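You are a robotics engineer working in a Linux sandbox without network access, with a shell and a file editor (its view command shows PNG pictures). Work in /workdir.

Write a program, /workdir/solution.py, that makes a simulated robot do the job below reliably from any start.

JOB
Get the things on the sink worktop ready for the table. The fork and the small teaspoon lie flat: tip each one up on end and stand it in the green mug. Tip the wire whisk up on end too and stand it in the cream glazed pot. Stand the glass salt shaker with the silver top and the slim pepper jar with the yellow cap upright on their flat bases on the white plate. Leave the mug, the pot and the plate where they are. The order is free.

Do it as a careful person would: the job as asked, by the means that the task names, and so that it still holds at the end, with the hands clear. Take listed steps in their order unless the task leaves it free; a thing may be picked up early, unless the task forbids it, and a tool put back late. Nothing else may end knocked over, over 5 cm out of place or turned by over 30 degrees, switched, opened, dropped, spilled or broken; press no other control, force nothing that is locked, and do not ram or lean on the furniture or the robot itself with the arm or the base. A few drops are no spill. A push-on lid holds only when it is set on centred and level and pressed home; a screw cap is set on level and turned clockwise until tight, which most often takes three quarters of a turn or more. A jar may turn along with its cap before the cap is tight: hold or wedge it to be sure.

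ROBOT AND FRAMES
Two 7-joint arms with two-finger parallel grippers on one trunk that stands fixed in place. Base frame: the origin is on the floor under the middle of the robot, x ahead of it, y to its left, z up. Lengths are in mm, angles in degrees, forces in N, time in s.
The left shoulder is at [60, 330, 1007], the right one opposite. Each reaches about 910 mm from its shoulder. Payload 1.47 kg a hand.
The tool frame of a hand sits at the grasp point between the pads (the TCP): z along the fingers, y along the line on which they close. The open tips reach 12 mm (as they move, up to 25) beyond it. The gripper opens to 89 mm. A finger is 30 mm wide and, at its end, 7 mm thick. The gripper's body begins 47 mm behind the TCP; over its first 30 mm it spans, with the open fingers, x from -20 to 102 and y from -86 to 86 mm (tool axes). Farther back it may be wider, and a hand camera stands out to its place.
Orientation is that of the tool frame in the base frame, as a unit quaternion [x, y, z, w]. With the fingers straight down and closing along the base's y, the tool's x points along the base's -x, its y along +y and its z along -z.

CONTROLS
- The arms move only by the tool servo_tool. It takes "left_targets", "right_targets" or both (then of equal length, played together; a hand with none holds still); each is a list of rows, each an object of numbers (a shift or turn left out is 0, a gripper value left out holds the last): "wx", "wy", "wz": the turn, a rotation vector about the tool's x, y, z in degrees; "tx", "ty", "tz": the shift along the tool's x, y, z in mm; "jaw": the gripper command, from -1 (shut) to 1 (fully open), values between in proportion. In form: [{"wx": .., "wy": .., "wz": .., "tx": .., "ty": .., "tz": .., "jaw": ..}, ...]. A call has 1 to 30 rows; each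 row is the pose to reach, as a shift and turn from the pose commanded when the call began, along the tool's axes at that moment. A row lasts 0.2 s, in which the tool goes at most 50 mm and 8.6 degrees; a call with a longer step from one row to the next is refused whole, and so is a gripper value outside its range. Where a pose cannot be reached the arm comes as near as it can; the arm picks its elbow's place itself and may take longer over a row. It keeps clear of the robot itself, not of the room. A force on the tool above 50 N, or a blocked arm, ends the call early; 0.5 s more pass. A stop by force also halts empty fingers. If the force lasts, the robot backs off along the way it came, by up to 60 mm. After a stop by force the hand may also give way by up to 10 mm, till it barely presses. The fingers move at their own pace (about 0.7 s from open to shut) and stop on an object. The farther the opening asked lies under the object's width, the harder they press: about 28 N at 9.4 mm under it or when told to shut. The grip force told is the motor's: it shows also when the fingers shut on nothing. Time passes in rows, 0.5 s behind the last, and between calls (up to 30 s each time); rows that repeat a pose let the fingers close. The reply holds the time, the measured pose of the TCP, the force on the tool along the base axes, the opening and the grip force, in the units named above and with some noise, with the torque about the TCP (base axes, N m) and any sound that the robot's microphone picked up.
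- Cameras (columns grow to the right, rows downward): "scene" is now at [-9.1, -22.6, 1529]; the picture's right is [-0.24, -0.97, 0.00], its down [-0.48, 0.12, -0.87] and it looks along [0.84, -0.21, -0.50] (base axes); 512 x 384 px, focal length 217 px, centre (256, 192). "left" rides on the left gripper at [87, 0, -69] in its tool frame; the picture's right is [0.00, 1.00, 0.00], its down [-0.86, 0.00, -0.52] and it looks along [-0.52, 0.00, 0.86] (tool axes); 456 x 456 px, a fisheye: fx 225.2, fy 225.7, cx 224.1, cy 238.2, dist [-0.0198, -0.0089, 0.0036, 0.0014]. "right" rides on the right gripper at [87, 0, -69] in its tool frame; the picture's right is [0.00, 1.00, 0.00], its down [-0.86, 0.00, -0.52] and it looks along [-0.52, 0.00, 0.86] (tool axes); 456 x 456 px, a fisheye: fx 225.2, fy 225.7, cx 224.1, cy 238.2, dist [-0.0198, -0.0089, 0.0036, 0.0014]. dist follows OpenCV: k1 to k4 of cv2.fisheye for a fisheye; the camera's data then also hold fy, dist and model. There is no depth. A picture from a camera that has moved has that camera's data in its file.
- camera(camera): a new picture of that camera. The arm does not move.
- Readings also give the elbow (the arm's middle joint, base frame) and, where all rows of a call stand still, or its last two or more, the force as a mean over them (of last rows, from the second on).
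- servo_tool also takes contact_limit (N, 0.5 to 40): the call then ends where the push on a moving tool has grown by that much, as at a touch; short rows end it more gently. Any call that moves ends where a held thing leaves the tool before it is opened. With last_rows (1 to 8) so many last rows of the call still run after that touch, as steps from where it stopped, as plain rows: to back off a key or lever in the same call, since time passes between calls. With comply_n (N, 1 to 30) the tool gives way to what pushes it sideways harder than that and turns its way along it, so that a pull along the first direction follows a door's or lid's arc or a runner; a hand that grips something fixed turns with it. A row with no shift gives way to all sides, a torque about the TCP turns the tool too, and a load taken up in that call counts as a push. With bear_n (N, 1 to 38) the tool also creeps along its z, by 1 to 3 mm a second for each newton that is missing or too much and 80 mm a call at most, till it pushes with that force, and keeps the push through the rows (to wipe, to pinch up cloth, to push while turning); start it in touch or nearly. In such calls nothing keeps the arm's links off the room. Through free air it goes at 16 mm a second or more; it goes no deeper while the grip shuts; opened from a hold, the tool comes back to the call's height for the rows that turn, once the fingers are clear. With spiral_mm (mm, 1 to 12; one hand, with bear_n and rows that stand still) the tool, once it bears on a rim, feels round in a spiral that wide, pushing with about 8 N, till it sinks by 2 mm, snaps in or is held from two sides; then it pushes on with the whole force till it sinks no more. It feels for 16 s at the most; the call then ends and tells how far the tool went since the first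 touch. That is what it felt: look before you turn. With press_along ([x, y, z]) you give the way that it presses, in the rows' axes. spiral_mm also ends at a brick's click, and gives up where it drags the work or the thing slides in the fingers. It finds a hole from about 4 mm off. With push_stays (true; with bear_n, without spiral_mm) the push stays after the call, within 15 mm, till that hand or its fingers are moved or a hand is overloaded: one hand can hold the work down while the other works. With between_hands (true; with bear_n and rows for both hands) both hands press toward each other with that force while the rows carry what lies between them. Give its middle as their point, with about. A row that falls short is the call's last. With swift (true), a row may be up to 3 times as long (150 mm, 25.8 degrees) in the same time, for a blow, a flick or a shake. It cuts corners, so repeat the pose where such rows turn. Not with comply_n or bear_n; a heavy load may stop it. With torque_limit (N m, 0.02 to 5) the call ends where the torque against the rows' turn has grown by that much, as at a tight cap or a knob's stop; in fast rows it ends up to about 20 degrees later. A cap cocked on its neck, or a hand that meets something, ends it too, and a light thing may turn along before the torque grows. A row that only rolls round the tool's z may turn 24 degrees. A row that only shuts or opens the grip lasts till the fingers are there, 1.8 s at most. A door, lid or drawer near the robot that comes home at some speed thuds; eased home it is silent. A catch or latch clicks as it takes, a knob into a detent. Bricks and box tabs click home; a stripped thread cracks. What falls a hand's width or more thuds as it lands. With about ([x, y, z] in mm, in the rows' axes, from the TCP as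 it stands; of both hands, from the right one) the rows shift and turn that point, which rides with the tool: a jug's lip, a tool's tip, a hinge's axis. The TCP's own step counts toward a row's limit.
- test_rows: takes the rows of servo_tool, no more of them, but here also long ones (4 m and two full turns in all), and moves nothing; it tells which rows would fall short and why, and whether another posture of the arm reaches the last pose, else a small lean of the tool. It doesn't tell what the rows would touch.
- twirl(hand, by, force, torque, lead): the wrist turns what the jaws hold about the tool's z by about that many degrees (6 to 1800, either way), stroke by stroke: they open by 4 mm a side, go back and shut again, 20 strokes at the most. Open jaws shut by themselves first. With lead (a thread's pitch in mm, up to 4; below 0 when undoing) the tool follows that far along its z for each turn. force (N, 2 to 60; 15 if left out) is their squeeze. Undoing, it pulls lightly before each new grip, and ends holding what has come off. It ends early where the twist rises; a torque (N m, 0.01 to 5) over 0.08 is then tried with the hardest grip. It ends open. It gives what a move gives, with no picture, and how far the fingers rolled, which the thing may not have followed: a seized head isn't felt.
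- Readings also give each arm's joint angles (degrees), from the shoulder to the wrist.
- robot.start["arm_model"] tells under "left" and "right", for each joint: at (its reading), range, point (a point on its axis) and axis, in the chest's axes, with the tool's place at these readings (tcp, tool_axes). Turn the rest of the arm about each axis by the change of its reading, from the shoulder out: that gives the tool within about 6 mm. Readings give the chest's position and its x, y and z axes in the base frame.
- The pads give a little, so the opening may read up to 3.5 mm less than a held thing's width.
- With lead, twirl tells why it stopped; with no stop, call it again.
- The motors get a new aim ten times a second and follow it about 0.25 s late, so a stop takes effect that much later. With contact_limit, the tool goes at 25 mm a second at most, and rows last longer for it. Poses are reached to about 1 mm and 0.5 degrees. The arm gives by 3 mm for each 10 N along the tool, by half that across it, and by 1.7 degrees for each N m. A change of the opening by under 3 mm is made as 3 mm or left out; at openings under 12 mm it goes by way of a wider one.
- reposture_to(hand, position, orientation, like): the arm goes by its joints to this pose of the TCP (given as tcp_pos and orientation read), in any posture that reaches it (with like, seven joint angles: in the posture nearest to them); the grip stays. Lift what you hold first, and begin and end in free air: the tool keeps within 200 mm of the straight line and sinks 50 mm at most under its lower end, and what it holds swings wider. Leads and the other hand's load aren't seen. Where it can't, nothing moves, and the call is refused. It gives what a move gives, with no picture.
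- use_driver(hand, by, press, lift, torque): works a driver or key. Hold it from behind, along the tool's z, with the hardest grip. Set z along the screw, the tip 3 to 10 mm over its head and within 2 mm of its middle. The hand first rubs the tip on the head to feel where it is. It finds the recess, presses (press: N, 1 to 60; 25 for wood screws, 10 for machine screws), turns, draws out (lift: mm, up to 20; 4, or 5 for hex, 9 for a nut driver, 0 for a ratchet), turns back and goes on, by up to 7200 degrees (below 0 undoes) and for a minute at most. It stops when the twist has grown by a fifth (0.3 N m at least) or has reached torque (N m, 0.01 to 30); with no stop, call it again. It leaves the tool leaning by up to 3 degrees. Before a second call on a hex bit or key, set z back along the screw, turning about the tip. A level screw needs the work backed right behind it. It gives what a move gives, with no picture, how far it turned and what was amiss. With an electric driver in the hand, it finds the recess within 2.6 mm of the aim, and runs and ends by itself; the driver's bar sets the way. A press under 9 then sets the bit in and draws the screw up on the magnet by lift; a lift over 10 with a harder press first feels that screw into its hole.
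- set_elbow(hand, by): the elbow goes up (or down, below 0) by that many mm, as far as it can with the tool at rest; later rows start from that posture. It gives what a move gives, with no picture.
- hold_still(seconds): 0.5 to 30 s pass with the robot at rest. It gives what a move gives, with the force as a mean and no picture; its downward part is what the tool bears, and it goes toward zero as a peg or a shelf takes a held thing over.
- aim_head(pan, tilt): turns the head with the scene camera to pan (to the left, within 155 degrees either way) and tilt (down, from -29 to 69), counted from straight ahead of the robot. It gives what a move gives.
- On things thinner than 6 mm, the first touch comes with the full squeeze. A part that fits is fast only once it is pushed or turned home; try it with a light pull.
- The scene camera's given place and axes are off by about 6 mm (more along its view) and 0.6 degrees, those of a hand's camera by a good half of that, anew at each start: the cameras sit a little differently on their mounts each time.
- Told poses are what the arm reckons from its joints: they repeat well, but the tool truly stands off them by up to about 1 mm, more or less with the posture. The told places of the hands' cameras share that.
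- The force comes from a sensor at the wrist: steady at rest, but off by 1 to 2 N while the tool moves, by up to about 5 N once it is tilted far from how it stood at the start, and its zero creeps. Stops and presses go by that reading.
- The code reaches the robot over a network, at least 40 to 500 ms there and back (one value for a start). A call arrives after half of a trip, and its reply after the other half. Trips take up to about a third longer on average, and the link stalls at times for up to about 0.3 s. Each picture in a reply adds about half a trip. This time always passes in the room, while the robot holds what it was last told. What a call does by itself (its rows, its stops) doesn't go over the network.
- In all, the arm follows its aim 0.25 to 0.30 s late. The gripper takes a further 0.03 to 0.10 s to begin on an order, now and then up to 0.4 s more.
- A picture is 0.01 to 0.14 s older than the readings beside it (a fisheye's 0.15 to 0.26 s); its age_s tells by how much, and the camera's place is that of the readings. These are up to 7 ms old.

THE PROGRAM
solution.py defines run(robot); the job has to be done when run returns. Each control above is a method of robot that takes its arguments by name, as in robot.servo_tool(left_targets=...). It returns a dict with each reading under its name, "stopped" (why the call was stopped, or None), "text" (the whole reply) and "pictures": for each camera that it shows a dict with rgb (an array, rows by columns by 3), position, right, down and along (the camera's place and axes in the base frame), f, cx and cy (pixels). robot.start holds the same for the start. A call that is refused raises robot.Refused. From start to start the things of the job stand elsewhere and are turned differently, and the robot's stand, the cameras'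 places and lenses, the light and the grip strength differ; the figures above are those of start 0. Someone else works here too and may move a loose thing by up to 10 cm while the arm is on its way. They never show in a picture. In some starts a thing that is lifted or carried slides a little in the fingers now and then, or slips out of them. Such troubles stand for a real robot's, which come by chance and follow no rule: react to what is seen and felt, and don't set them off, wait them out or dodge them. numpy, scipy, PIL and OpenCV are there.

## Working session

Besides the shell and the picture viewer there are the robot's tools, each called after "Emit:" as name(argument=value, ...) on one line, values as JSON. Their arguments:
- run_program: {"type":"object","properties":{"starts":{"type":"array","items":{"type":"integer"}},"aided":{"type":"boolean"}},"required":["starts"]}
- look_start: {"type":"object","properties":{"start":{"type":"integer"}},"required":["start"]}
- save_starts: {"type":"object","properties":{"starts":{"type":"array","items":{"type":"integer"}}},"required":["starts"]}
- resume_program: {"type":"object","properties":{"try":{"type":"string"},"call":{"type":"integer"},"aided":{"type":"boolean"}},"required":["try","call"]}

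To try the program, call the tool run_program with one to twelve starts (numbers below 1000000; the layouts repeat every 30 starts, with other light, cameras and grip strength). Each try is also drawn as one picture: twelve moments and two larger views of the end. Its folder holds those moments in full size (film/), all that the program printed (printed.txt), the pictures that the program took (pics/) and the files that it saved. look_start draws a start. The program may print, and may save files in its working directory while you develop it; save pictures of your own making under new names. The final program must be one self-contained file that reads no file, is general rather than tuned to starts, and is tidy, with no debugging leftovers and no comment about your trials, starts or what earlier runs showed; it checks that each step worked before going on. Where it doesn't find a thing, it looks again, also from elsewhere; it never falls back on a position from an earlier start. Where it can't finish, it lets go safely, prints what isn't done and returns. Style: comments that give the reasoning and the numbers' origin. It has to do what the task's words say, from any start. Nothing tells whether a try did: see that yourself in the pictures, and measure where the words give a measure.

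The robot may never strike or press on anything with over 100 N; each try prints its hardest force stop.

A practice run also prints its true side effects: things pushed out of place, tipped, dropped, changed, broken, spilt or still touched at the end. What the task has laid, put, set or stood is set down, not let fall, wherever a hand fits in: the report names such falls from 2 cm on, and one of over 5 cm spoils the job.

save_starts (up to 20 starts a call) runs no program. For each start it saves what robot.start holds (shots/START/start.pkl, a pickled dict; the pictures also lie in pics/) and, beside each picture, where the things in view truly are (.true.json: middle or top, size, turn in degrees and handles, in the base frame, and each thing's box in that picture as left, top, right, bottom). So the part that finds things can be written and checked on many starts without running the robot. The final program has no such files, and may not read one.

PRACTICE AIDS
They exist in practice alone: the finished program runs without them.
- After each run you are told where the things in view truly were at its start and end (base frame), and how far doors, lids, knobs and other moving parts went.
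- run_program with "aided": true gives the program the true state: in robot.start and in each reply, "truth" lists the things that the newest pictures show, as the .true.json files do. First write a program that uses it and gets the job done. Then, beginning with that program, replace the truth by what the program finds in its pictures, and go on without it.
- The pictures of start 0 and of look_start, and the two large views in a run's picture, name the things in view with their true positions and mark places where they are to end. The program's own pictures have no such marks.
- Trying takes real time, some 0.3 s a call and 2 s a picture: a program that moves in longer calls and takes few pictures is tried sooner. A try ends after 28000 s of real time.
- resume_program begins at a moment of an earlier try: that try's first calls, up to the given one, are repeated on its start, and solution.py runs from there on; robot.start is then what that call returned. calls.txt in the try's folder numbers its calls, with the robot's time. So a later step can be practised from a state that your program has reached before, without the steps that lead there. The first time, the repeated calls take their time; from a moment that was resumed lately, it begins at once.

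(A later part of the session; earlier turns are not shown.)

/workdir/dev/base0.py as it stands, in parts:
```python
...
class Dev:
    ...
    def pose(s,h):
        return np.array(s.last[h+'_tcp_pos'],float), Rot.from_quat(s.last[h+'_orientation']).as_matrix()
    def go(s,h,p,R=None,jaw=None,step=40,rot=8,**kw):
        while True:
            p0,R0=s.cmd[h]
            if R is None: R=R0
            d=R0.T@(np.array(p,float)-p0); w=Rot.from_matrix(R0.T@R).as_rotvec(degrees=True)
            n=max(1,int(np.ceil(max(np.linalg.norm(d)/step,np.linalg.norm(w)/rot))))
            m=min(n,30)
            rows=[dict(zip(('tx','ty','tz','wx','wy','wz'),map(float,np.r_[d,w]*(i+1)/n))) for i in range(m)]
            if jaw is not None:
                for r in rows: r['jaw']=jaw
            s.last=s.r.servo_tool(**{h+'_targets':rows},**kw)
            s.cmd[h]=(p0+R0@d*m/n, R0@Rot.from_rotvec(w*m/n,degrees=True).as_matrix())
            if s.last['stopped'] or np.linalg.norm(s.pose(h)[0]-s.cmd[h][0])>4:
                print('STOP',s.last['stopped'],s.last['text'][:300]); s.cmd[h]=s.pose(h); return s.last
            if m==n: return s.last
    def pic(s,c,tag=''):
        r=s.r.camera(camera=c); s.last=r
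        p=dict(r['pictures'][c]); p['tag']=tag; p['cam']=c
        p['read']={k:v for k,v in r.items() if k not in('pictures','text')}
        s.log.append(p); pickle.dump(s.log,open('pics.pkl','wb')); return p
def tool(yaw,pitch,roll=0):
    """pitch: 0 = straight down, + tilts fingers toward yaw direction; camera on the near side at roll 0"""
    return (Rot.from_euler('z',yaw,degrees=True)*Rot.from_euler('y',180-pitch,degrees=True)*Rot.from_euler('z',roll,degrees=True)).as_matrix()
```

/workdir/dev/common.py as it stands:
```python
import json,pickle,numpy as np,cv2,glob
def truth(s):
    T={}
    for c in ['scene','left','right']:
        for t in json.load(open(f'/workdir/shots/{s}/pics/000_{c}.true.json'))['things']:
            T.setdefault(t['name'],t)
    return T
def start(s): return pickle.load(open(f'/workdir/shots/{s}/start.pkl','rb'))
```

View /workdir/runs/004_start1/film.png

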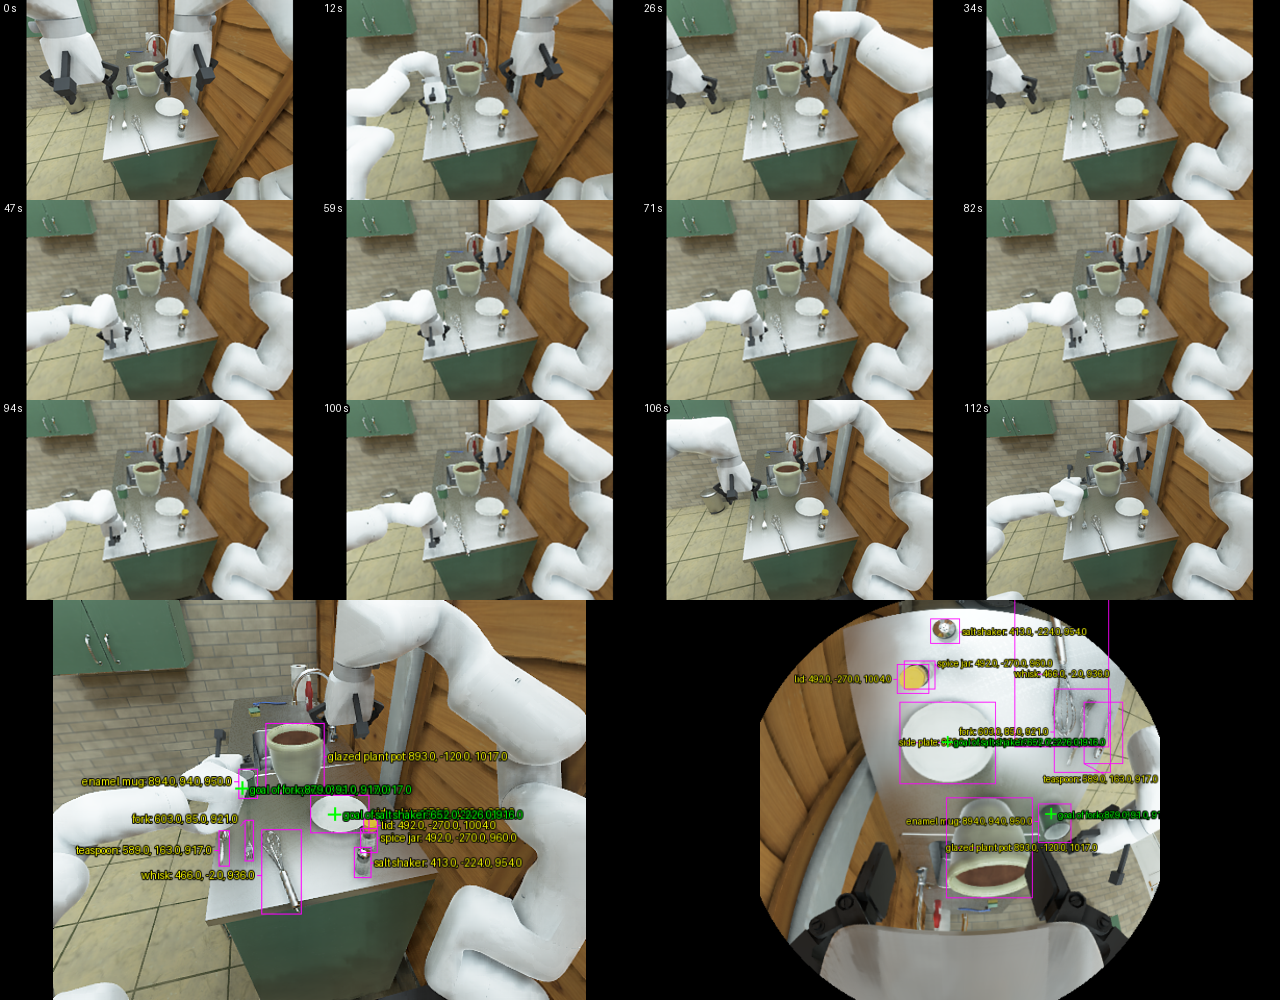

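```bash
cd /workdir; python3 -c "
import pickle,cv2,numpy as np
L=pickle.load(open('runs/004_start1/pics.pkl','rb'))
ims=[p['rgb'] for p in L if p['cam']!='scene']
for p in L: print(p['tag'],p['position'],p['along'],p['age_s'])
cv2.imwrite('pics/a.png',np.vstack([np.hstack(ims[:4]),np.hstack(ims[4:8])])[:,:,::-1])
cv2.imwrite('pics/b.png',cv2.resize(np.hstack([ims[1],ims[2]]),None,fx=2,fy=2,interpolation=cv2.INTER_CUBIC)[:,:,::-1])
"
```

```text
v0 [ 452.8   65.9 1275.2] [ 0.5165 -0.0027 -0.8563] 0.207
v1 [ 451.6   66.  1275. ] [ 0.5096 -0.001  -0.8605] 0.208
v2 [ 480.1   90.2 1164.5] [ 2.e-03 -9.e-04 -1.e+00] 0.19
v3 [ 532.5   84.4 1069.2] [ 5.152e-01 -2.000e-04 -8.571e-01] 0.199
v4 [ 589.5   99.2 1228.8] [ 0.808  -0.0012 -0.5892] 0.21
v5 [ 413.2 -218.  1269.7] [ 5.185e-01  7.000e-04 -8.550e-01] 0.221
v6 [ 570.4 -178.4 1286.1] [ 8.176e-01  8.000e-04 -5.758e-01] 0.248
s [ -13.3  -20.2 1515.9] [ 0.7695 -0.1758 -0.614 ] 0.044
s2 [ -13.2  -20.2 1515.9] [ 0.7694 -0.1758 -0.6141] 0.023
v7 [ 756.4  111.  1201.5] [ 0.6706 -0.1808 -0.7195] 0.213
```

View /workdir/pics/a.png

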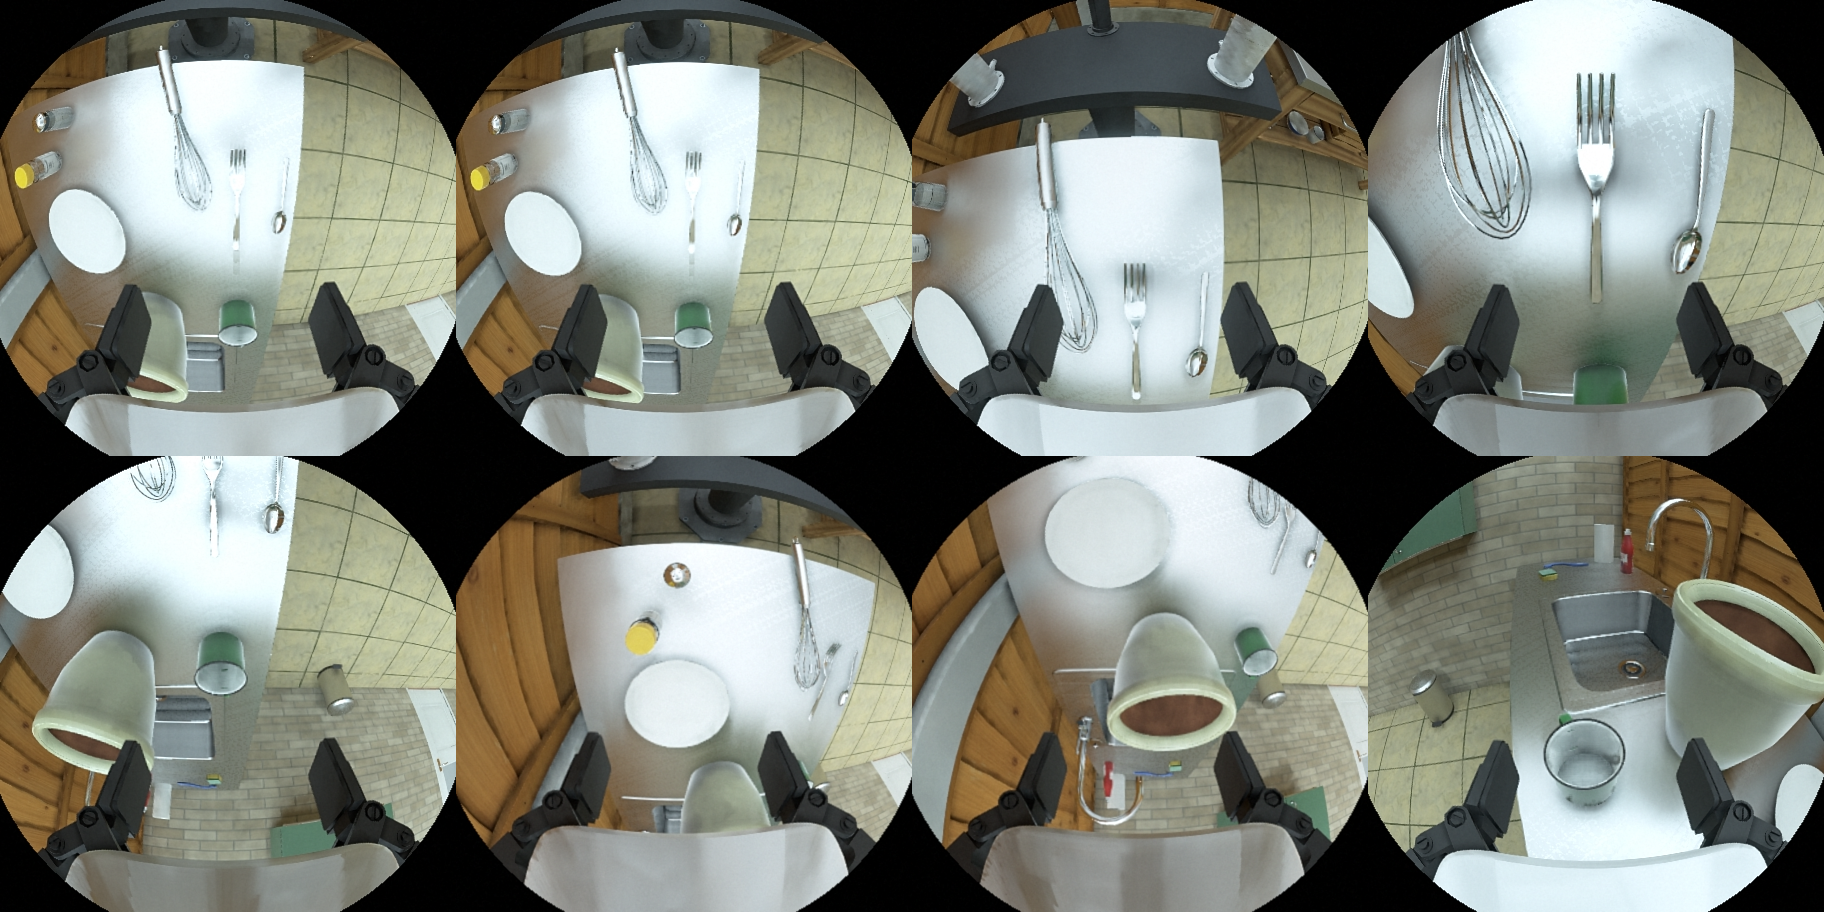

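View /workdir/pics/b.png

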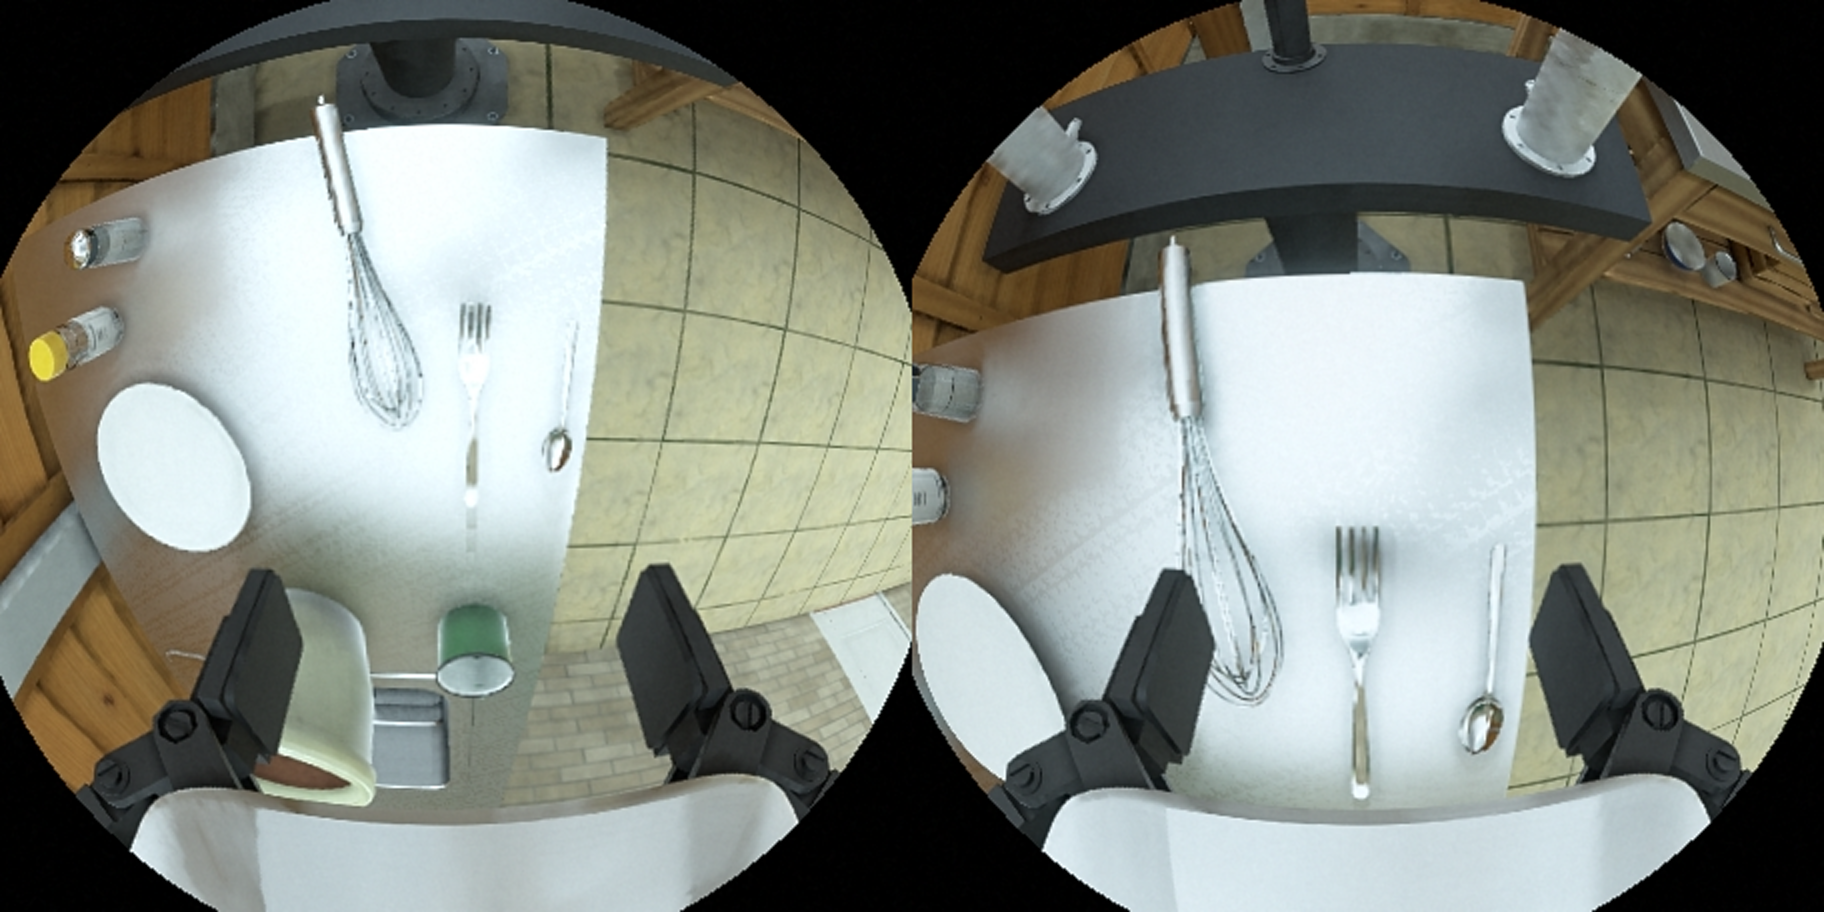

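```bash
cd /workdir; cat > dev/kin.py <<'E'
import numpy as np
def unit(v):
    v=np.asarray(v,float); return v/np.maximum(np.linalg.norm(v,axis=-1,keepdims=True),1e-9)
def turn(axis,angle):
    """Rotation matrices about one unit axis, for an array of angles in radians."""
    K=np.cross(np.eye(3),axis); a=np.asarray(angle,float)[...,None,None]
    return np.eye(3)+np.sin(a)*K+(1-np.cos(a))*(K@K)
class Arm:
    def __init__(s,start,hand):
        m=start['arm_model'][hand]; C=np.array(start['chest axes']).T; c=np.array(start['chest position'])
        s.at=np.radians(m['at']); s.lim=np.radians(m['range'])
        s.pt=np.array(m['point'])@C.T+c; s.ax=unit(np.array(m['axis'])@C.T)
        s.tcp=C@m['tcp']+c; u,_,v=np.linalg.svd(C@np.array(m['tool_axes']).T); s.R=u@v
        Rs,ts=s.links(np.zeros(7))
        s.pt=np.array([Rs[i]@s.pt[i]+ts[i] for i in range(7)]); s.ax=np.array([Rs[i]@s.ax[i] for i in range(7)])
        s.tcp=Rs[6]@s.tcp+ts[6]; s.R=Rs[6]@s.R; s.at=np.zeros(7)
    def links(s,q):
        q=np.asarray(q,float); R=np.broadcast_to(np.eye(3),q.shape[:-1]+(3,3)); t=np.zeros(q.shape[:-1]+(3,)); Rs=[];ts=[]
        for i in range(7):
            T=turn(s.ax[i],q[...,i]-s.at[i]); d=s.pt[i]-T@s.pt[i]
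            t=t+(R@d[...,None])[...,0]; R=R@T; Rs.append(R); ts.append(t)
        return Rs,ts
    def fk(s,q):
        Rs,ts=s.links(q); return Rs[6]@s.tcp+ts[6], Rs[6]@s.R
E
cat > dev/cam.py <<'E'
import numpy as np,cv2
def project(p,X):
    d=np.asarray(X,float)-p['position']; x=d@p['right']; y=d@p['down']; z=d@p['along']
    if p.get('model')=='fisheye':
        r=np.hypot(x,y)+1e-9; th=np.arctan2(r,z); k=p['dist']; t2=th*th
        s=th*(1+t2*(k[0]+t2*(k[1]+t2*(k[2]+t2*k[3]))))/r
        return np.stack([p['cx']+p['f']*x*s,p['cy']+p['fy']*y*s],-1), th<1.05
    zz=np.maximum(z,1)
    return np.stack([p['cx']+p['f']*x/zz,p['cy']+p['f']*y/zz],-1), z>1
def ray(p,uv):
    uv=np.asarray(uv,float); x=(uv[...,0]-p['cx'])/p['f']; y=(uv[...,1]-p['cy'])/p.get('fy',p['f'])
    if p.get('model')=='fisheye':
        rd=np.hypot(x,y)+1e-9; th=rd.copy(); k=p['dist']
        for _ in range(8):
            t2=th*th; th=rd/(1+t2*(k[0]+t2*(k[1]+t2*(k[2]+t2*k[3]))))
        x,y,z=x/rd*np.sin(th),y/rd*np.sin(th),np.cos(th)
    else: z=np.ones_like(x)
    d=x[...,None]*p['right']+y[...,None]*p['down']+z[...,None]*p['along']
    return d/np.linalg.norm(d,axis=-1,keepdims=True)
def ortho(p,z,x0=250,x1=1100,y0=-600,y1=400,res=2):
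    xs=np.arange(x1,x0,-res); ys=np.arange(y1,y0,-res)
    X=np.stack(np.broadcast_arrays(xs[:,None],ys[None],z),-1)
    uv,ok=project(p,X); im=cv2.remap(p['rgb'],uv[...,0].astype('f4'),uv[...,1].astype('f4'),cv2.INTER_CUBIC); im[~ok]=0
    return im
E
cd dev; python3 -c "
from common import *; from kin import *; from cam import *
np.set_printoptions(precision=3,suppress=True,linewidth=150)
for s in (1,5):
  d=start(s)
  for h in ('left','right'):
    a=Arm(d,h); print(h); print(np.c_[a.pt,a.ax]); print(a.tcp); print(a.R)
L=pickle.load(open('../runs/004_start1/pics.pkl','rb'))
for p in L:
    for h in ('left','right'):
        a=Arm(start(1),h); r=p['read']; print(h,a.fk(np.radians(r[h+'_joint angles']))[0]-r[h+'_tcp_pos'],r[h+'_joint angles'],r[h+'_tcp_pos'],r[h+'_elbow'])
ims=[]
for s in range(30):
    d=start(s); im=ortho(d['pictures']['right'],910,res=3.2); cv2.putText(im,str(s),(5,25),0,1,(255,0,0),2); ims.append(im)
cv2.imwrite('../pics/a.png',np.vstack([np.hstack(ims[i*6:i*6+6]) for i in range(5)])[:,:,::-1])
"
```

```text
left
[[  60.     330.    1006.9      0.       0.      -1.   ]
 [  60.     330.    1006.9     -0.       1.       0.   ]
 [  60.038  329.984 1299.861   -0.       0.      -1.   ]
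 [ 112.538  330.035 1299.939    0.       1.       0.   ]
 [  35.117  329.982 1642.456   -0.       0.      -1.   ]
 [  35.117  329.982 1642.456    0.       1.       0.   ]
 [ -40.788  329.988 1739.473   -0.       0.      -1.   ]]
[ -40.749  330.037 1889.274]
[[-1. -0.  0.]
 [ 0. -1. -0.]
 [ 0. -0.  1.]]
right
[[  60.    -330.    1006.9      0.       0.       1.   ]
 [  60.    -330.    1006.9      0.       1.      -0.   ]
 [  60.013 -330.059 1299.911    0.       0.       1.   ]
 [ 112.47  -330.022 1299.901    0.       1.      -0.   ]
 [  35.023 -329.989 1642.414    0.      -0.       1.   ]
 [  35.023 -329.989 1642.414   -0.       1.      -0.   ]
 [ -40.965 -330.001 1739.368    0.       0.       1.   ]]
[ -40.972 -330.057 1889.168]
[[-1.  0.  0.]
 [-0. -1.  0.]
 [ 0.  0.  1.]]
left
[[  59.868  329.824 1007.1      0.       0.      -1.   ]
 [  59.868  329.824 1007.1     -0.       1.      -0.   ]
 [  59.866  329.838 1300.15    -0.      -0.      -1.   ]
 [ 112.395  329.815 1300.088   -0.       1.       0.   ]
 [  34.939  329.811 1642.566   -0.      -0.      -1.   ]
 [  34.939  329.811 1642.566   -0.       1.      -0.   ]
 [ -41.074  329.786 1739.526   -0.      -0.      -1.   ]]
[ -41.076  329.802 1889.326]
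[[-1.  0.  0.]
 [-0. -1.  0.]
 [ 0.  0.  1.]]
right
[[  60.132 -330.176 1007.1      0.       0.       1.   ]
 [  60.132 -330.176 1007.1     -0.       1.      -0.   ]
 [  60.176 -330.155 1300.05     0.      -0.       1.   ]
 [ 112.664 -330.163 1300.067   -0.       1.       0.   ]
 [  35.208 -330.227 1642.574    0.       0.       1.   ]
 [  35.208 -330.227 1642.574   -0.       1.      -0.   ]
 [ -40.753 -330.155 1739.521    0.       0.       1.   ]]
[ -40.741 -330.082 1889.321]
[[-1.  0.  0.]
 [-0. -1.  0.]
 [ 0.  0.  1.]]Traceback (most recent call last):
  File "<string>", line 11, in <module>
    a=Arm(start(1),h); r=p['read']; print(h,a.fk(np.radians(r[h+'_joint angles']))[0]-r[h+'_tcp_pos'],r[h+'_joint angles'],r[h+'_tcp_pos'],r[h+'_elbow'])
                                                            ~^^^^^^^^^^^^^^^^^^^
KeyError: 'left_joint angles'
```

View /workdir/pics/a.png

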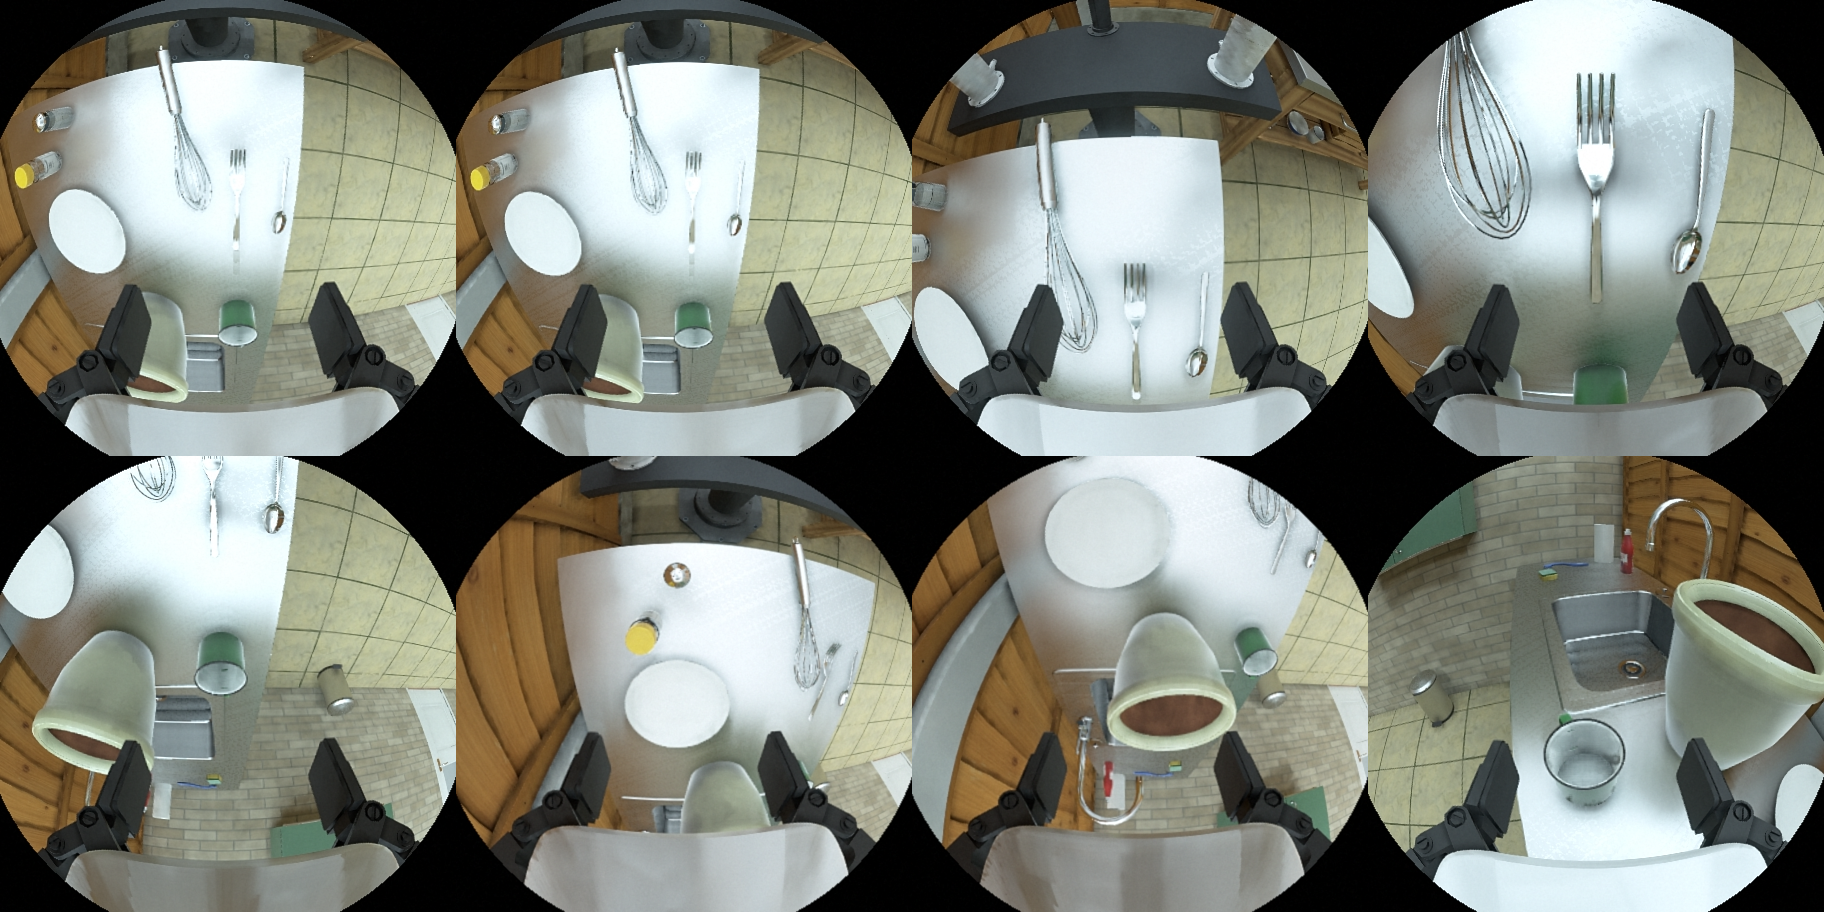

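```bash
cd /workdir/dev; python3 -c "
from common import *; from kin import *; from cam import *
np.set_printoptions(precision=3,suppress=True,linewidth=150)
L=pickle.load(open('../runs/004_start1/pics.pkl','rb')); print(L[0]['read'])
d=start(1)
print(Arm(d,'left').fk(np.radians([-3.7, 38.6, 42.5, 86.5, 48.8, -28.8, -66.5]))[0],[800.6, 100.2, 1100.1])
print(Arm(d,'right').fk(np.radians([-44.8, 25.1, 92.9, 64.0, -37.4, 102.3, -147.2]))[0],[559.8, -202.0, 1256.6])
print(Arm(d,'left').fk(np.radians([7.5, -3.5, 20.6, 126.3, 1.2, 56.6, -152.5]))[0],[450.0, 120.2, 934.2])
ims=[]
for s in range(30):
    d=start(s); im=ortho(d['pictures']['right'],910,res=3.6); cv2.putText(im,str(s),(5,25),0,1,(255,0,0),2); ims.append(im)
cv2.imwrite('../pics/a.png',np.vstack([np.hstack(ims[i*6:i*6+6]) for i in range(5)])[:,:,::-1])
"
```

```text
{'stopped': None, 'taken': ''}
[ 800.59   100.831 1099.306] [800.6, 100.2, 1100.1]
[ 559.946 -202.519 1256.646] [559.8, -202.0, 1256.6]
[449.726 120.048 934.368] [450.0, 120.2, 934.2]
```

View /workdir/pics/a.png

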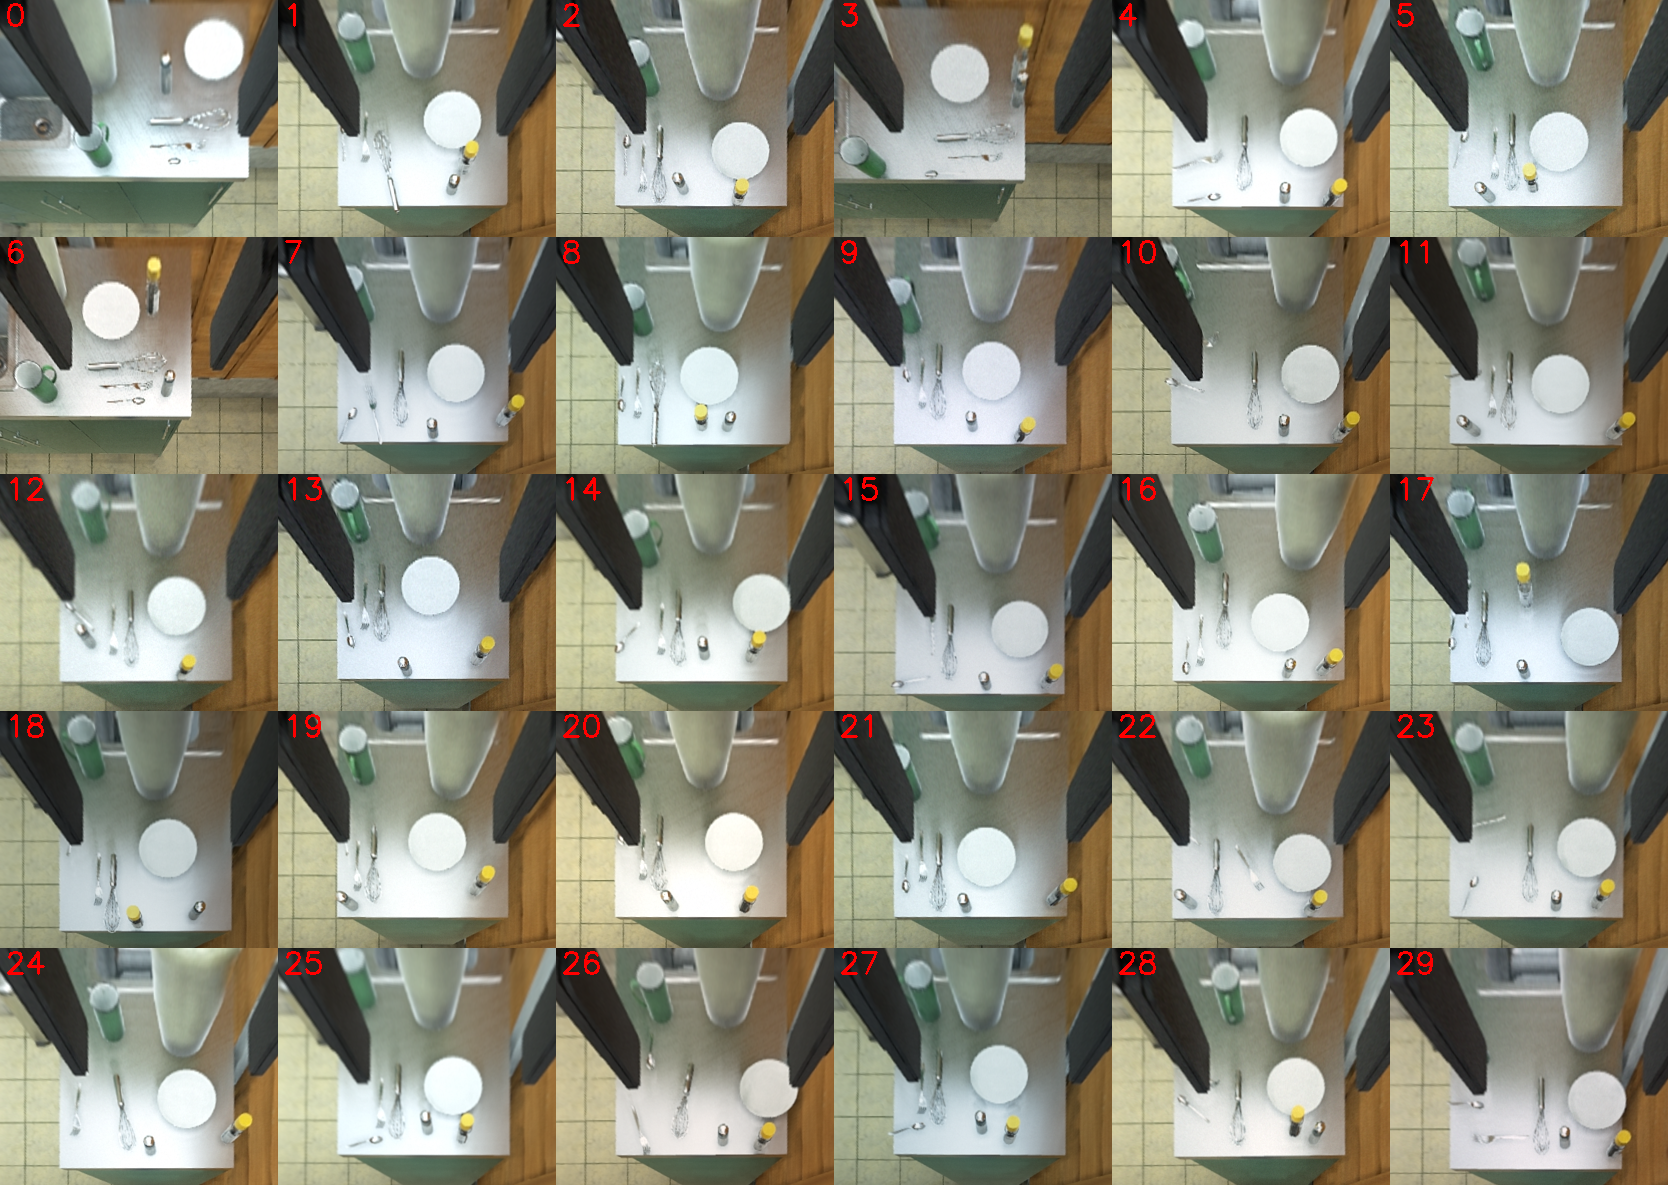

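```bash
cd /workdir; cat >> dev/kin.py <<'E'
EY,EZ=np.array([0.,1,0]),np.array([0.,0,1])
def wrap(a): return (a+np.pi)%(2*np.pi)-np.pi
def ik(s,p,R,q7):
    """p (...,3), R (...,3,3), q7 (...) -> q (...,4,7), nan where none"""
    sg=s.ax[:,1]+s.ax[:,2]; sg=np.sign(sg)
    e=s.pt[3]-s.pt[0]; f=s.pt[4]-s.pt[3]; g=s.tcp-s.pt[4]
    R6=R@np.diag([-1.,-1,1])@turn(EZ,-sg[6]*q7)
    W=p-R6@g-s.pt[0]
    with np.errstate(invalid='ignore'):
        t4=np.arctan2(e[0],e[2])-np.arctan2(f[0],f[2])+np.arccos(((W*W).sum(-1)-e@e-f@f)/(2*np.linalg.norm(e)*np.linalg.norm(f)))
        v=turn(EY,-t4)@e+f; w=(W[...,None,:]@R6)[...,0,:]
        a=np.arcsin(-w[...,1]/v[...,0])
    out=[]
    for t5 in (a,np.pi-a):
        t6=np.arctan2(v[...,0]*np.cos(t5),v[...,2])-np.arctan2(w[...,0],w[...,2])
        R3=R6@turn(EY,-t6)@turn(EZ,-t5)@turn(EY,-t4)
        t1=np.arctan2(R3[...,1,2],R3[...,0,2]); t2=np.arccos(np.clip(R3[...,2,2],-1,1)); t3=np.arctan2(R3[...,2,1],-R3[...,2,0])
        for k in (0,1):
            out.append(wrap(np.stack([t1+k*np.pi,t2*(1-2*k),t3+k*np.pi,t4,t5,t6,sg[6]*q7+0*t4],-1)*sg))
    q=np.stack(out,-2)
    q[~((q>s.lim[:,0])&(q<s.lim[:,1])).all(-1)]=np.nan
    return q
E
cd dev; python3 -c "
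from common import *; from kin import *
np.set_printoptions(precision=1,suppress=True,linewidth=150)
d=start(1)
for h in ('left','right'):
    a=Arm(d,h); q=np.radians([-44.8, 25.1, 92.9, 64.0, -37.4, 102.3, -147.2]); p,R=a.fk(q)
    print(np.degrees(ik(a,p,R,q[6])))
"
cd ..; python3 - <<'E'
s=open('dev/base0.py').read().replace("r=s.r.camera(camera=c); s.last=r","r=s.r.camera(camera=c)").replace("p['read']={k:v for k,v in r.items() if","p['read']={k:v for k,v in s.last.items() if").replace("s.last['text'][:300]","s.last[h+'_tcp_pos']")
s+='''
def show(d,h,tag=''):
    r=d.last; print(tag,'t',r['clock'],h,r[h+'_tcp_pos'],r[h+'_joint angles'],'elbow',r[h+'_elbow'],'F',r[h+'_contact_force'],'w',r[h+'_grip_width'],r['stopped'])
def jmove(d,arm,h,q):
    p,R=arm.fk(np.radians(q))
    try:
        d.last=d.r.reposture_to(hand=h,position=[float(x) for x in p],orientation=[float(x) for x in Rot.from_matrix(R).as_quat()],like=[float(x) for x in q])
    except d.r.Refused as e: print('REFUSED',e); return
    d.cmd[h]=(p,R); print('want',np.round(p,1),np.round(q,1)); show(d,h,'   got')
def best(arm,p,R,cost):
    q=ik(arm,np.array(p,float),R,np.radians(np.arange(-170,171,1.))).reshape(-1,7); q=np.degrees(q[~np.isnan(q[:,0])])
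    return q[np.argmin([cost(x) for x in q])]
'''
open('dev/base0.py','w').write(s)
E
cat dev/kin.py dev/base0.py > solution.py; cat >> solution.py <<'E'
def run(robot):
    d=Dev(robot); A={h:Arm(robot.start,h) for h in('left','right')}
    def near(h): 
        q0=np.array(d.last[h+'_joint angles']); return lambda q: np.sum((q-q0)**2)
    # left arm away, right arm to the middle with its elbow inward
    jmove(d,A['left'],'left',best(A['left'],[350,450,1250],tool(20,0),near('left')))
    q=best(A['right'],[450,0,1150],tool(30,0),lambda q:np.sum((q-[45,20,0,80,0,80,-150])**2)); jmove(d,A['right'],'right',q)
    for pan,tilt in((-60,10),(-90,10),(-60,-20),(-30,30),(-90,45)):
        d.last=robot.aim_head(pan=pan,tilt=tilt); d.pic('scene',f'w{pan}_{tilt}')
    d.last=robot.aim_head(pan=0,tilt=35); d.pic('scene','armR')
    # servo's choice of elbow
    for p in([450,-50,1150],[450,-100,1150],[450,-150,1150],[450,-150,1100],[450,-150,1150],[400,-150,1200]):
        d.go('right',p); show(d,'right','servo')
    jmove(d,A['right'],'right',best(A['right'],[300,-150,1200],tool(30,0),lambda q:np.sum((q-[45,0,0,80,0,100,-150])**2)))
    # left camera toward wall
    for p,yaw,pit in(([600,150,1300],-70,60),([500,250,1100],-90,70),([700,200,1200],-60,60)):
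        try: jmove(d,A['left'],'left',best(A['left'],p,tool(yaw,pit),near('left'))); d.pic('left','lw')
        except ValueError: print('no ik',p)
    d.last=robot.aim_head(pan=15,tilt=35); d.pic('scene','armL')
    d.last=robot.aim_head(pan=90,tilt=25); d.pic('scene','leftside')
E
```

```text
[[ -44.8   25.1   92.9   64.   -37.4  102.3 -147.2]
 [ 135.2  -25.1  -87.1   64.   -37.4  102.3 -147.2]
 [  -0.1   69.8  164.1   64.  -142.6  154.2 -147.2]
 [   nan    nan    nan    nan    nan    nan    nan]]
[[ -44.8   25.1   92.9   64.   -37.4  102.3 -147.2]
 [ 135.2  -25.1  -87.1   64.   -37.4  102.3 -147.2]
 [  -0.1   69.9  164.1   64.  -142.6  154.3 -147.2]
 [   nan    nan    nan    nan    nan    nan    nan]]
```

Emit:
run_program(starts=[1])

```text
start 1: the program ran to its end; ended at 58 s after 31 calls; force stops 0; side effects: none; picture: runs/005_start1/film.png
truly, at the start (base frame, mm): teaspoon middle [589.0, 163.0, 917.0], turned -3.0 degrees; enamel mug middle [894.0, 94.0, 950.0], turned 10.0 degrees; fork middle [603.0, 85.0, 921.0], turned -180.0 degrees; whisk middle [466.0, -2.0, 936.0], turned 11.0 degrees; glazed plant pot middle [893.0, -120.0, 1017.0], turned 90.0 degrees; spice jar middle [492.0, -270.0, 960.0], turned 177.0 degrees; side plate top [652.0, -226.0, 916.0], turned 16.0 degrees; salt shaker middle [413.0, -224.0, 954.0], turned -131.0 degrees; lid middle [492.0, -270.0, 1004.0], turned 177.0 degrees
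truly, at the end (base frame, mm): teaspoon middle [589.0, 163.0, 917.0], turned -3.0 degrees; enamel mug middle [894.0, 94.0, 950.0], turned 10.0 degrees; fork middle [603.0, 85.0, 921.0], turned -180.0 degrees; whisk middle [466.0, -2.0, 936.0], turned 11.0 degrees; glazed plant pot middle [893.0, -120.0, 1017.0], turned 90.0 degrees; spice jar middle [492.0, -270.0, 960.0], turned 177.0 degrees; side plate top [652.0, -226.0, 916.0], turned 16.0 degrees; salt shaker middle [413.0, -224.0, 954.0], turned -131.0 degrees; lid middle [492.0, -270.0, 1004.0], turned 177.0 degrees
, 85.0, -46.1, 111.6, -143.6] elbow [250.1, -410.9, 1222.0] F [0.0, -0.3, 0.2] w 88.7 stopped in row 2 (right hand): the arm was blocked (upper arm on something outside); the commanded pose is now the measured one
STOP stopped in row 2 (right hand): the arm was blocked (upper arm on something outside); the commanded pose is now the measured one [447.8, -84.3, 1141.2]
servo t 30.5 right [447.8, -84.3, 1141.2] [-36.4, 47.5, 114.0, 86.3, -46.3, 110.5, -143.2] elbow [250.9, -410.8, 1220.9] F [-0.1, 0.1, 0.1] w 88.7 stopped in row 2 (right hand): the arm was blocked (upper arm on something outside); the commanded pose is now the measured one
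STOP stopped in row 2 (right hand): the arm was blocked (upper arm on something outside); the commanded pose is now the measured one [447.6, -84.9, 1142.9]
servo t 32.6 right [447.6, -84.9, 1142.9] [-36.5, 47.3, 114.0, 86.1, -46.1, 110.6, -143.5] elbow [249.9, -411.1, 1221.0] F [-0.1, 0.0, 0.1] w 88.7 stopped in row 2 (right hand): the arm was blocked (upper arm on something outside); the commanded pose is now the measured one
STOP stopped in row 3 (right hand): the arm was blocked (upper arm on something outside); the commanded pose is now the measured one [437.6, -97.7, 1156.2]
servo t 34.1 right [437.6, -97.7, 1156.2] [-39.3, 47.0, 117.2, 86.6, -45.1, 112.3, -143.5] elbow [243.1, -419.1, 1223.9] F [0.0, -0.1, 0.2] w 88.7 stopped in row 3 (right hand): the arm was blocked (upper arm on something outside); the commanded pose is now the measured one
want [ 299.9 -149.9 1200. ] [  47.8  -28.1   -6.8  104.1   -3.3  103.8 -169. ]
   got t 38.5 right [310.7, -138.3, 1196.0] [37.0, -25.5, 3.1, 103.3, -3.9, 102.2, -168.8] elbow [-4.9, -374.9, 1293.9] F [0.1, -0.1, 0.1] w 88.7 stopped (right hand): the arm was blocked (forearm on something outside); the commanded pose is now the measured one
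want [ 600.   149.9 1300.1] [ 39.2   2.1 -41.3  83.   59.   77.3 104. ]
   got t 45.0 left [600.2, 150.5, 1299.8] [25.1, 1.8, -26.7, 83.0, 58.3, 76.9, 104.1] elbow [121.0, 327.0, 1297.9] F [0.7, 1.5, 0.8] w 88.7 None
want [ 500.   249.9 1100.1] [ 47.3   2.7 -68.9 114.4  64.6 100.5  58. ]
   got t 47.8 left [500.0, 249.6, 1100.4] [41.7, 1.5, -62.6, 114.7, 63.9, 99.2, 58.3] elbow [115.0, 343.9, 1299.0] F [1.0, 1.6, 1.0] w 88.7 None
want [ 700.   199.9 1200.1] [ 45.5  23.3 -64.6  83.   81.   78.3  93. ]
   got t 51.2 left [699.8, 200.7, 1200.4] [45.2, 22.7, -63.8, 83.4, 80.7, 77.8, 92.7] elbow [188.0, 268.0, 1268.0] F [0.7, 1.5, 0.7] w 88.7 None
```

```bash
cd /workdir; cut -c1-260 runs/005_start1/printed.txt | head -24; python3 -c "
import pickle,cv2,numpy as np
L=pickle.load(open('runs/005_start1/pics.pkl','rb'))
ims=[cv2.copyMakeBorder(p['rgb'],0,456-p['rgb'].shape[0],0,512-p['rgb'].shape[1],0) for p in L]+[np.zeros((456,512,3),np.uint8)]*3
print([p['tag'] for p in L])
cv2.imwrite('pics/a.png',np.vstack([np.hstack(ims[i*4:i*4+4]) for i in range(3)])[:,:,::-1])
"
```

```text
want [ 350.1  449.9 1250. ] [  22.5  -24.8  -27.8   88.5  -12.3  113.2 -168. ]
   got t 1.7 left [349.9, 451.1, 1250.2] [22.6, -24.9, -28.0, 88.6, -12.3, 113.1, -168.1] elbow [-5.9, 384.0, 1292.0] F [-0.4, 0.0, 0.1] w 88.7 None
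want [4.499e+02 1.000e-01 1.150e+03] [  42.     9.8   -2.1   74.7    0.4   95.5 -170. ]
   got t 3.7 right [450.4, 0.5, 1149.3] [40.6, 10.1, -0.5, 74.4, 0.2, 95.8, -169.8] elbow [139.0, -263.0, 1286.1] F [0.1, -0.3, 0.2] w 88.7 None
servo t 22.5 right [450.1, -50.5, 1149.7] [37.5, 2.9, -2.1, 83.4, 0.3, 93.7, -174.4] elbow [114.0, -291.0, 1296.9] F [-0.2, 0.0, 0.2] w 88.7 None
STOP stopped in row 2 (right hand): the arm was blocked (upper arm on something outside); the commanded pose is now the measured one [449.1, -98.5, 1150.2]
servo t 26.2 right [449.1, -98.5, 1150.2] [-38.5, 48.2, 116.0, 86.0, -46.3, 111.8, -143.8] elbow [248.0, -419.0, 1220.1] F [0.0, 0.0, 0.3] w 88.7 stopped in row 2 (right hand): the arm was blocked (upper arm on something outside); the commanded pose is now the
STOP stopped in row 2 (right hand): the arm was blocked (upper arm on something outside); the commanded pose is now the measured one [448.1, -88.7, 1149.7]
servo t 28.3 right [448.1, -88.7, 1149.7] [-36.5, 47.3, 114.6, 85.0, -46.1, 111.6, -143.6] elbow [250.1, -410.9, 1222.0] F [0.0, -0.3, 0.2] w 88.7 stopped in row 2 (right hand): the arm was blocked (upper arm on something outside); the commanded pose is now th
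STOP stopped in row 2 (right hand): the arm was blocked (upper arm on something outside); the commanded pose is now the measured one [447.8, -84.3, 1141.2]
servo t 30.5 right [447.8, -84.3, 1141.2] [-36.4, 47.5, 114.0, 86.3, -46.3, 110.5, -143.2] elbow [250.9, -410.8, 1220.9] F [-0.1, 0.1, 0.1] w 88.7 stopped in row 2 (right hand): the arm was blocked (upper arm on something outside); the commanded pose is now th
STOP stopped in row 2 (right hand): the arm was blocked (upper arm on something outside); the commanded pose is now the measured one [447.6, -84.9, 1142.9]
servo t 32.6 right [447.6, -84.9, 1142.9] [-36.5, 47.3, 114.0, 86.1, -46.1, 110.6, -143.5] elbow [249.9, -411.1, 1221.0] F [-0.1, 0.0, 0.1] w 88.7 stopped in row 2 (right hand): the arm was blocked (upper arm on something outside); the commanded pose is now th
STOP stopped in row 3 (right hand): the arm was blocked (upper arm on something outside); the commanded pose is now the measured one [437.6, -97.7, 1156.2]
servo t 34.1 right [437.6, -97.7, 1156.2] [-39.3, 47.0, 117.2, 86.6, -45.1, 112.3, -143.5] elbow [243.1, -419.1, 1223.9] F [0.0, -0.1, 0.2] w 88.7 stopped in row 3 (right hand): the arm was blocked (upper arm on something outside); the commanded pose is now th
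want [ 299.9 -149.9 1200. ] [  47.8  -28.1   -6.8  104.1   -3.3  103.8 -169. ]
   got t 38.5 right [310.7, -138.3, 1196.0] [37.0, -25.5, 3.1, 103.3, -3.9, 102.2, -168.8] elbow [-4.9, -374.9, 1293.9] F [0.1, -0.1, 0.1] w 88.7 stopped (right hand): the arm was blocked (forearm on something outside); the commanded pose is now the measured o
want [ 600.   149.9 1300.1] [ 39.2   2.1 -41.3  83.   59.   77.3 104. ]
   got t 45.0 left [600.2, 150.5, 1299.8] [25.1, 1.8, -26.7, 83.0, 58.3, 76.9, 104.1] elbow [121.0, 327.0, 1297.9] F [0.7, 1.5, 0.8] w 88.7 None
want [ 500.   249.9 1100.1] [ 47.3   2.7 -68.9 114.4  64.6 100.5  58. ]
   got t 47.8 left [500.0, 249.6, 1100.4] [41.7, 1.5, -62.6, 114.7, 63.9, 99.2, 58.3] elbow [115.0, 343.9, 1299.0] F [1.0, 1.6, 1.0] w 88.7 None
want [ 700.   199.9 1200.1] [ 45.5  23.3 -64.6  83.   81.   78.3  93. ]
   got t 51.2 left [699.8, 200.7, 1200.4] [45.2, 22.7, -63.8, 83.4, 80.7, 77.8, 92.7] elbow [188.0, 268.0, 1268.0] F [0.7, 1.5, 0.7] w 88.7 None
['w-60_10', 'w-90_10', 'w-60_-20', 'w-30_30', 'w-90_45', 'armR', 'lw', 'lw', 'lw', 'armL', 'leftside']
```

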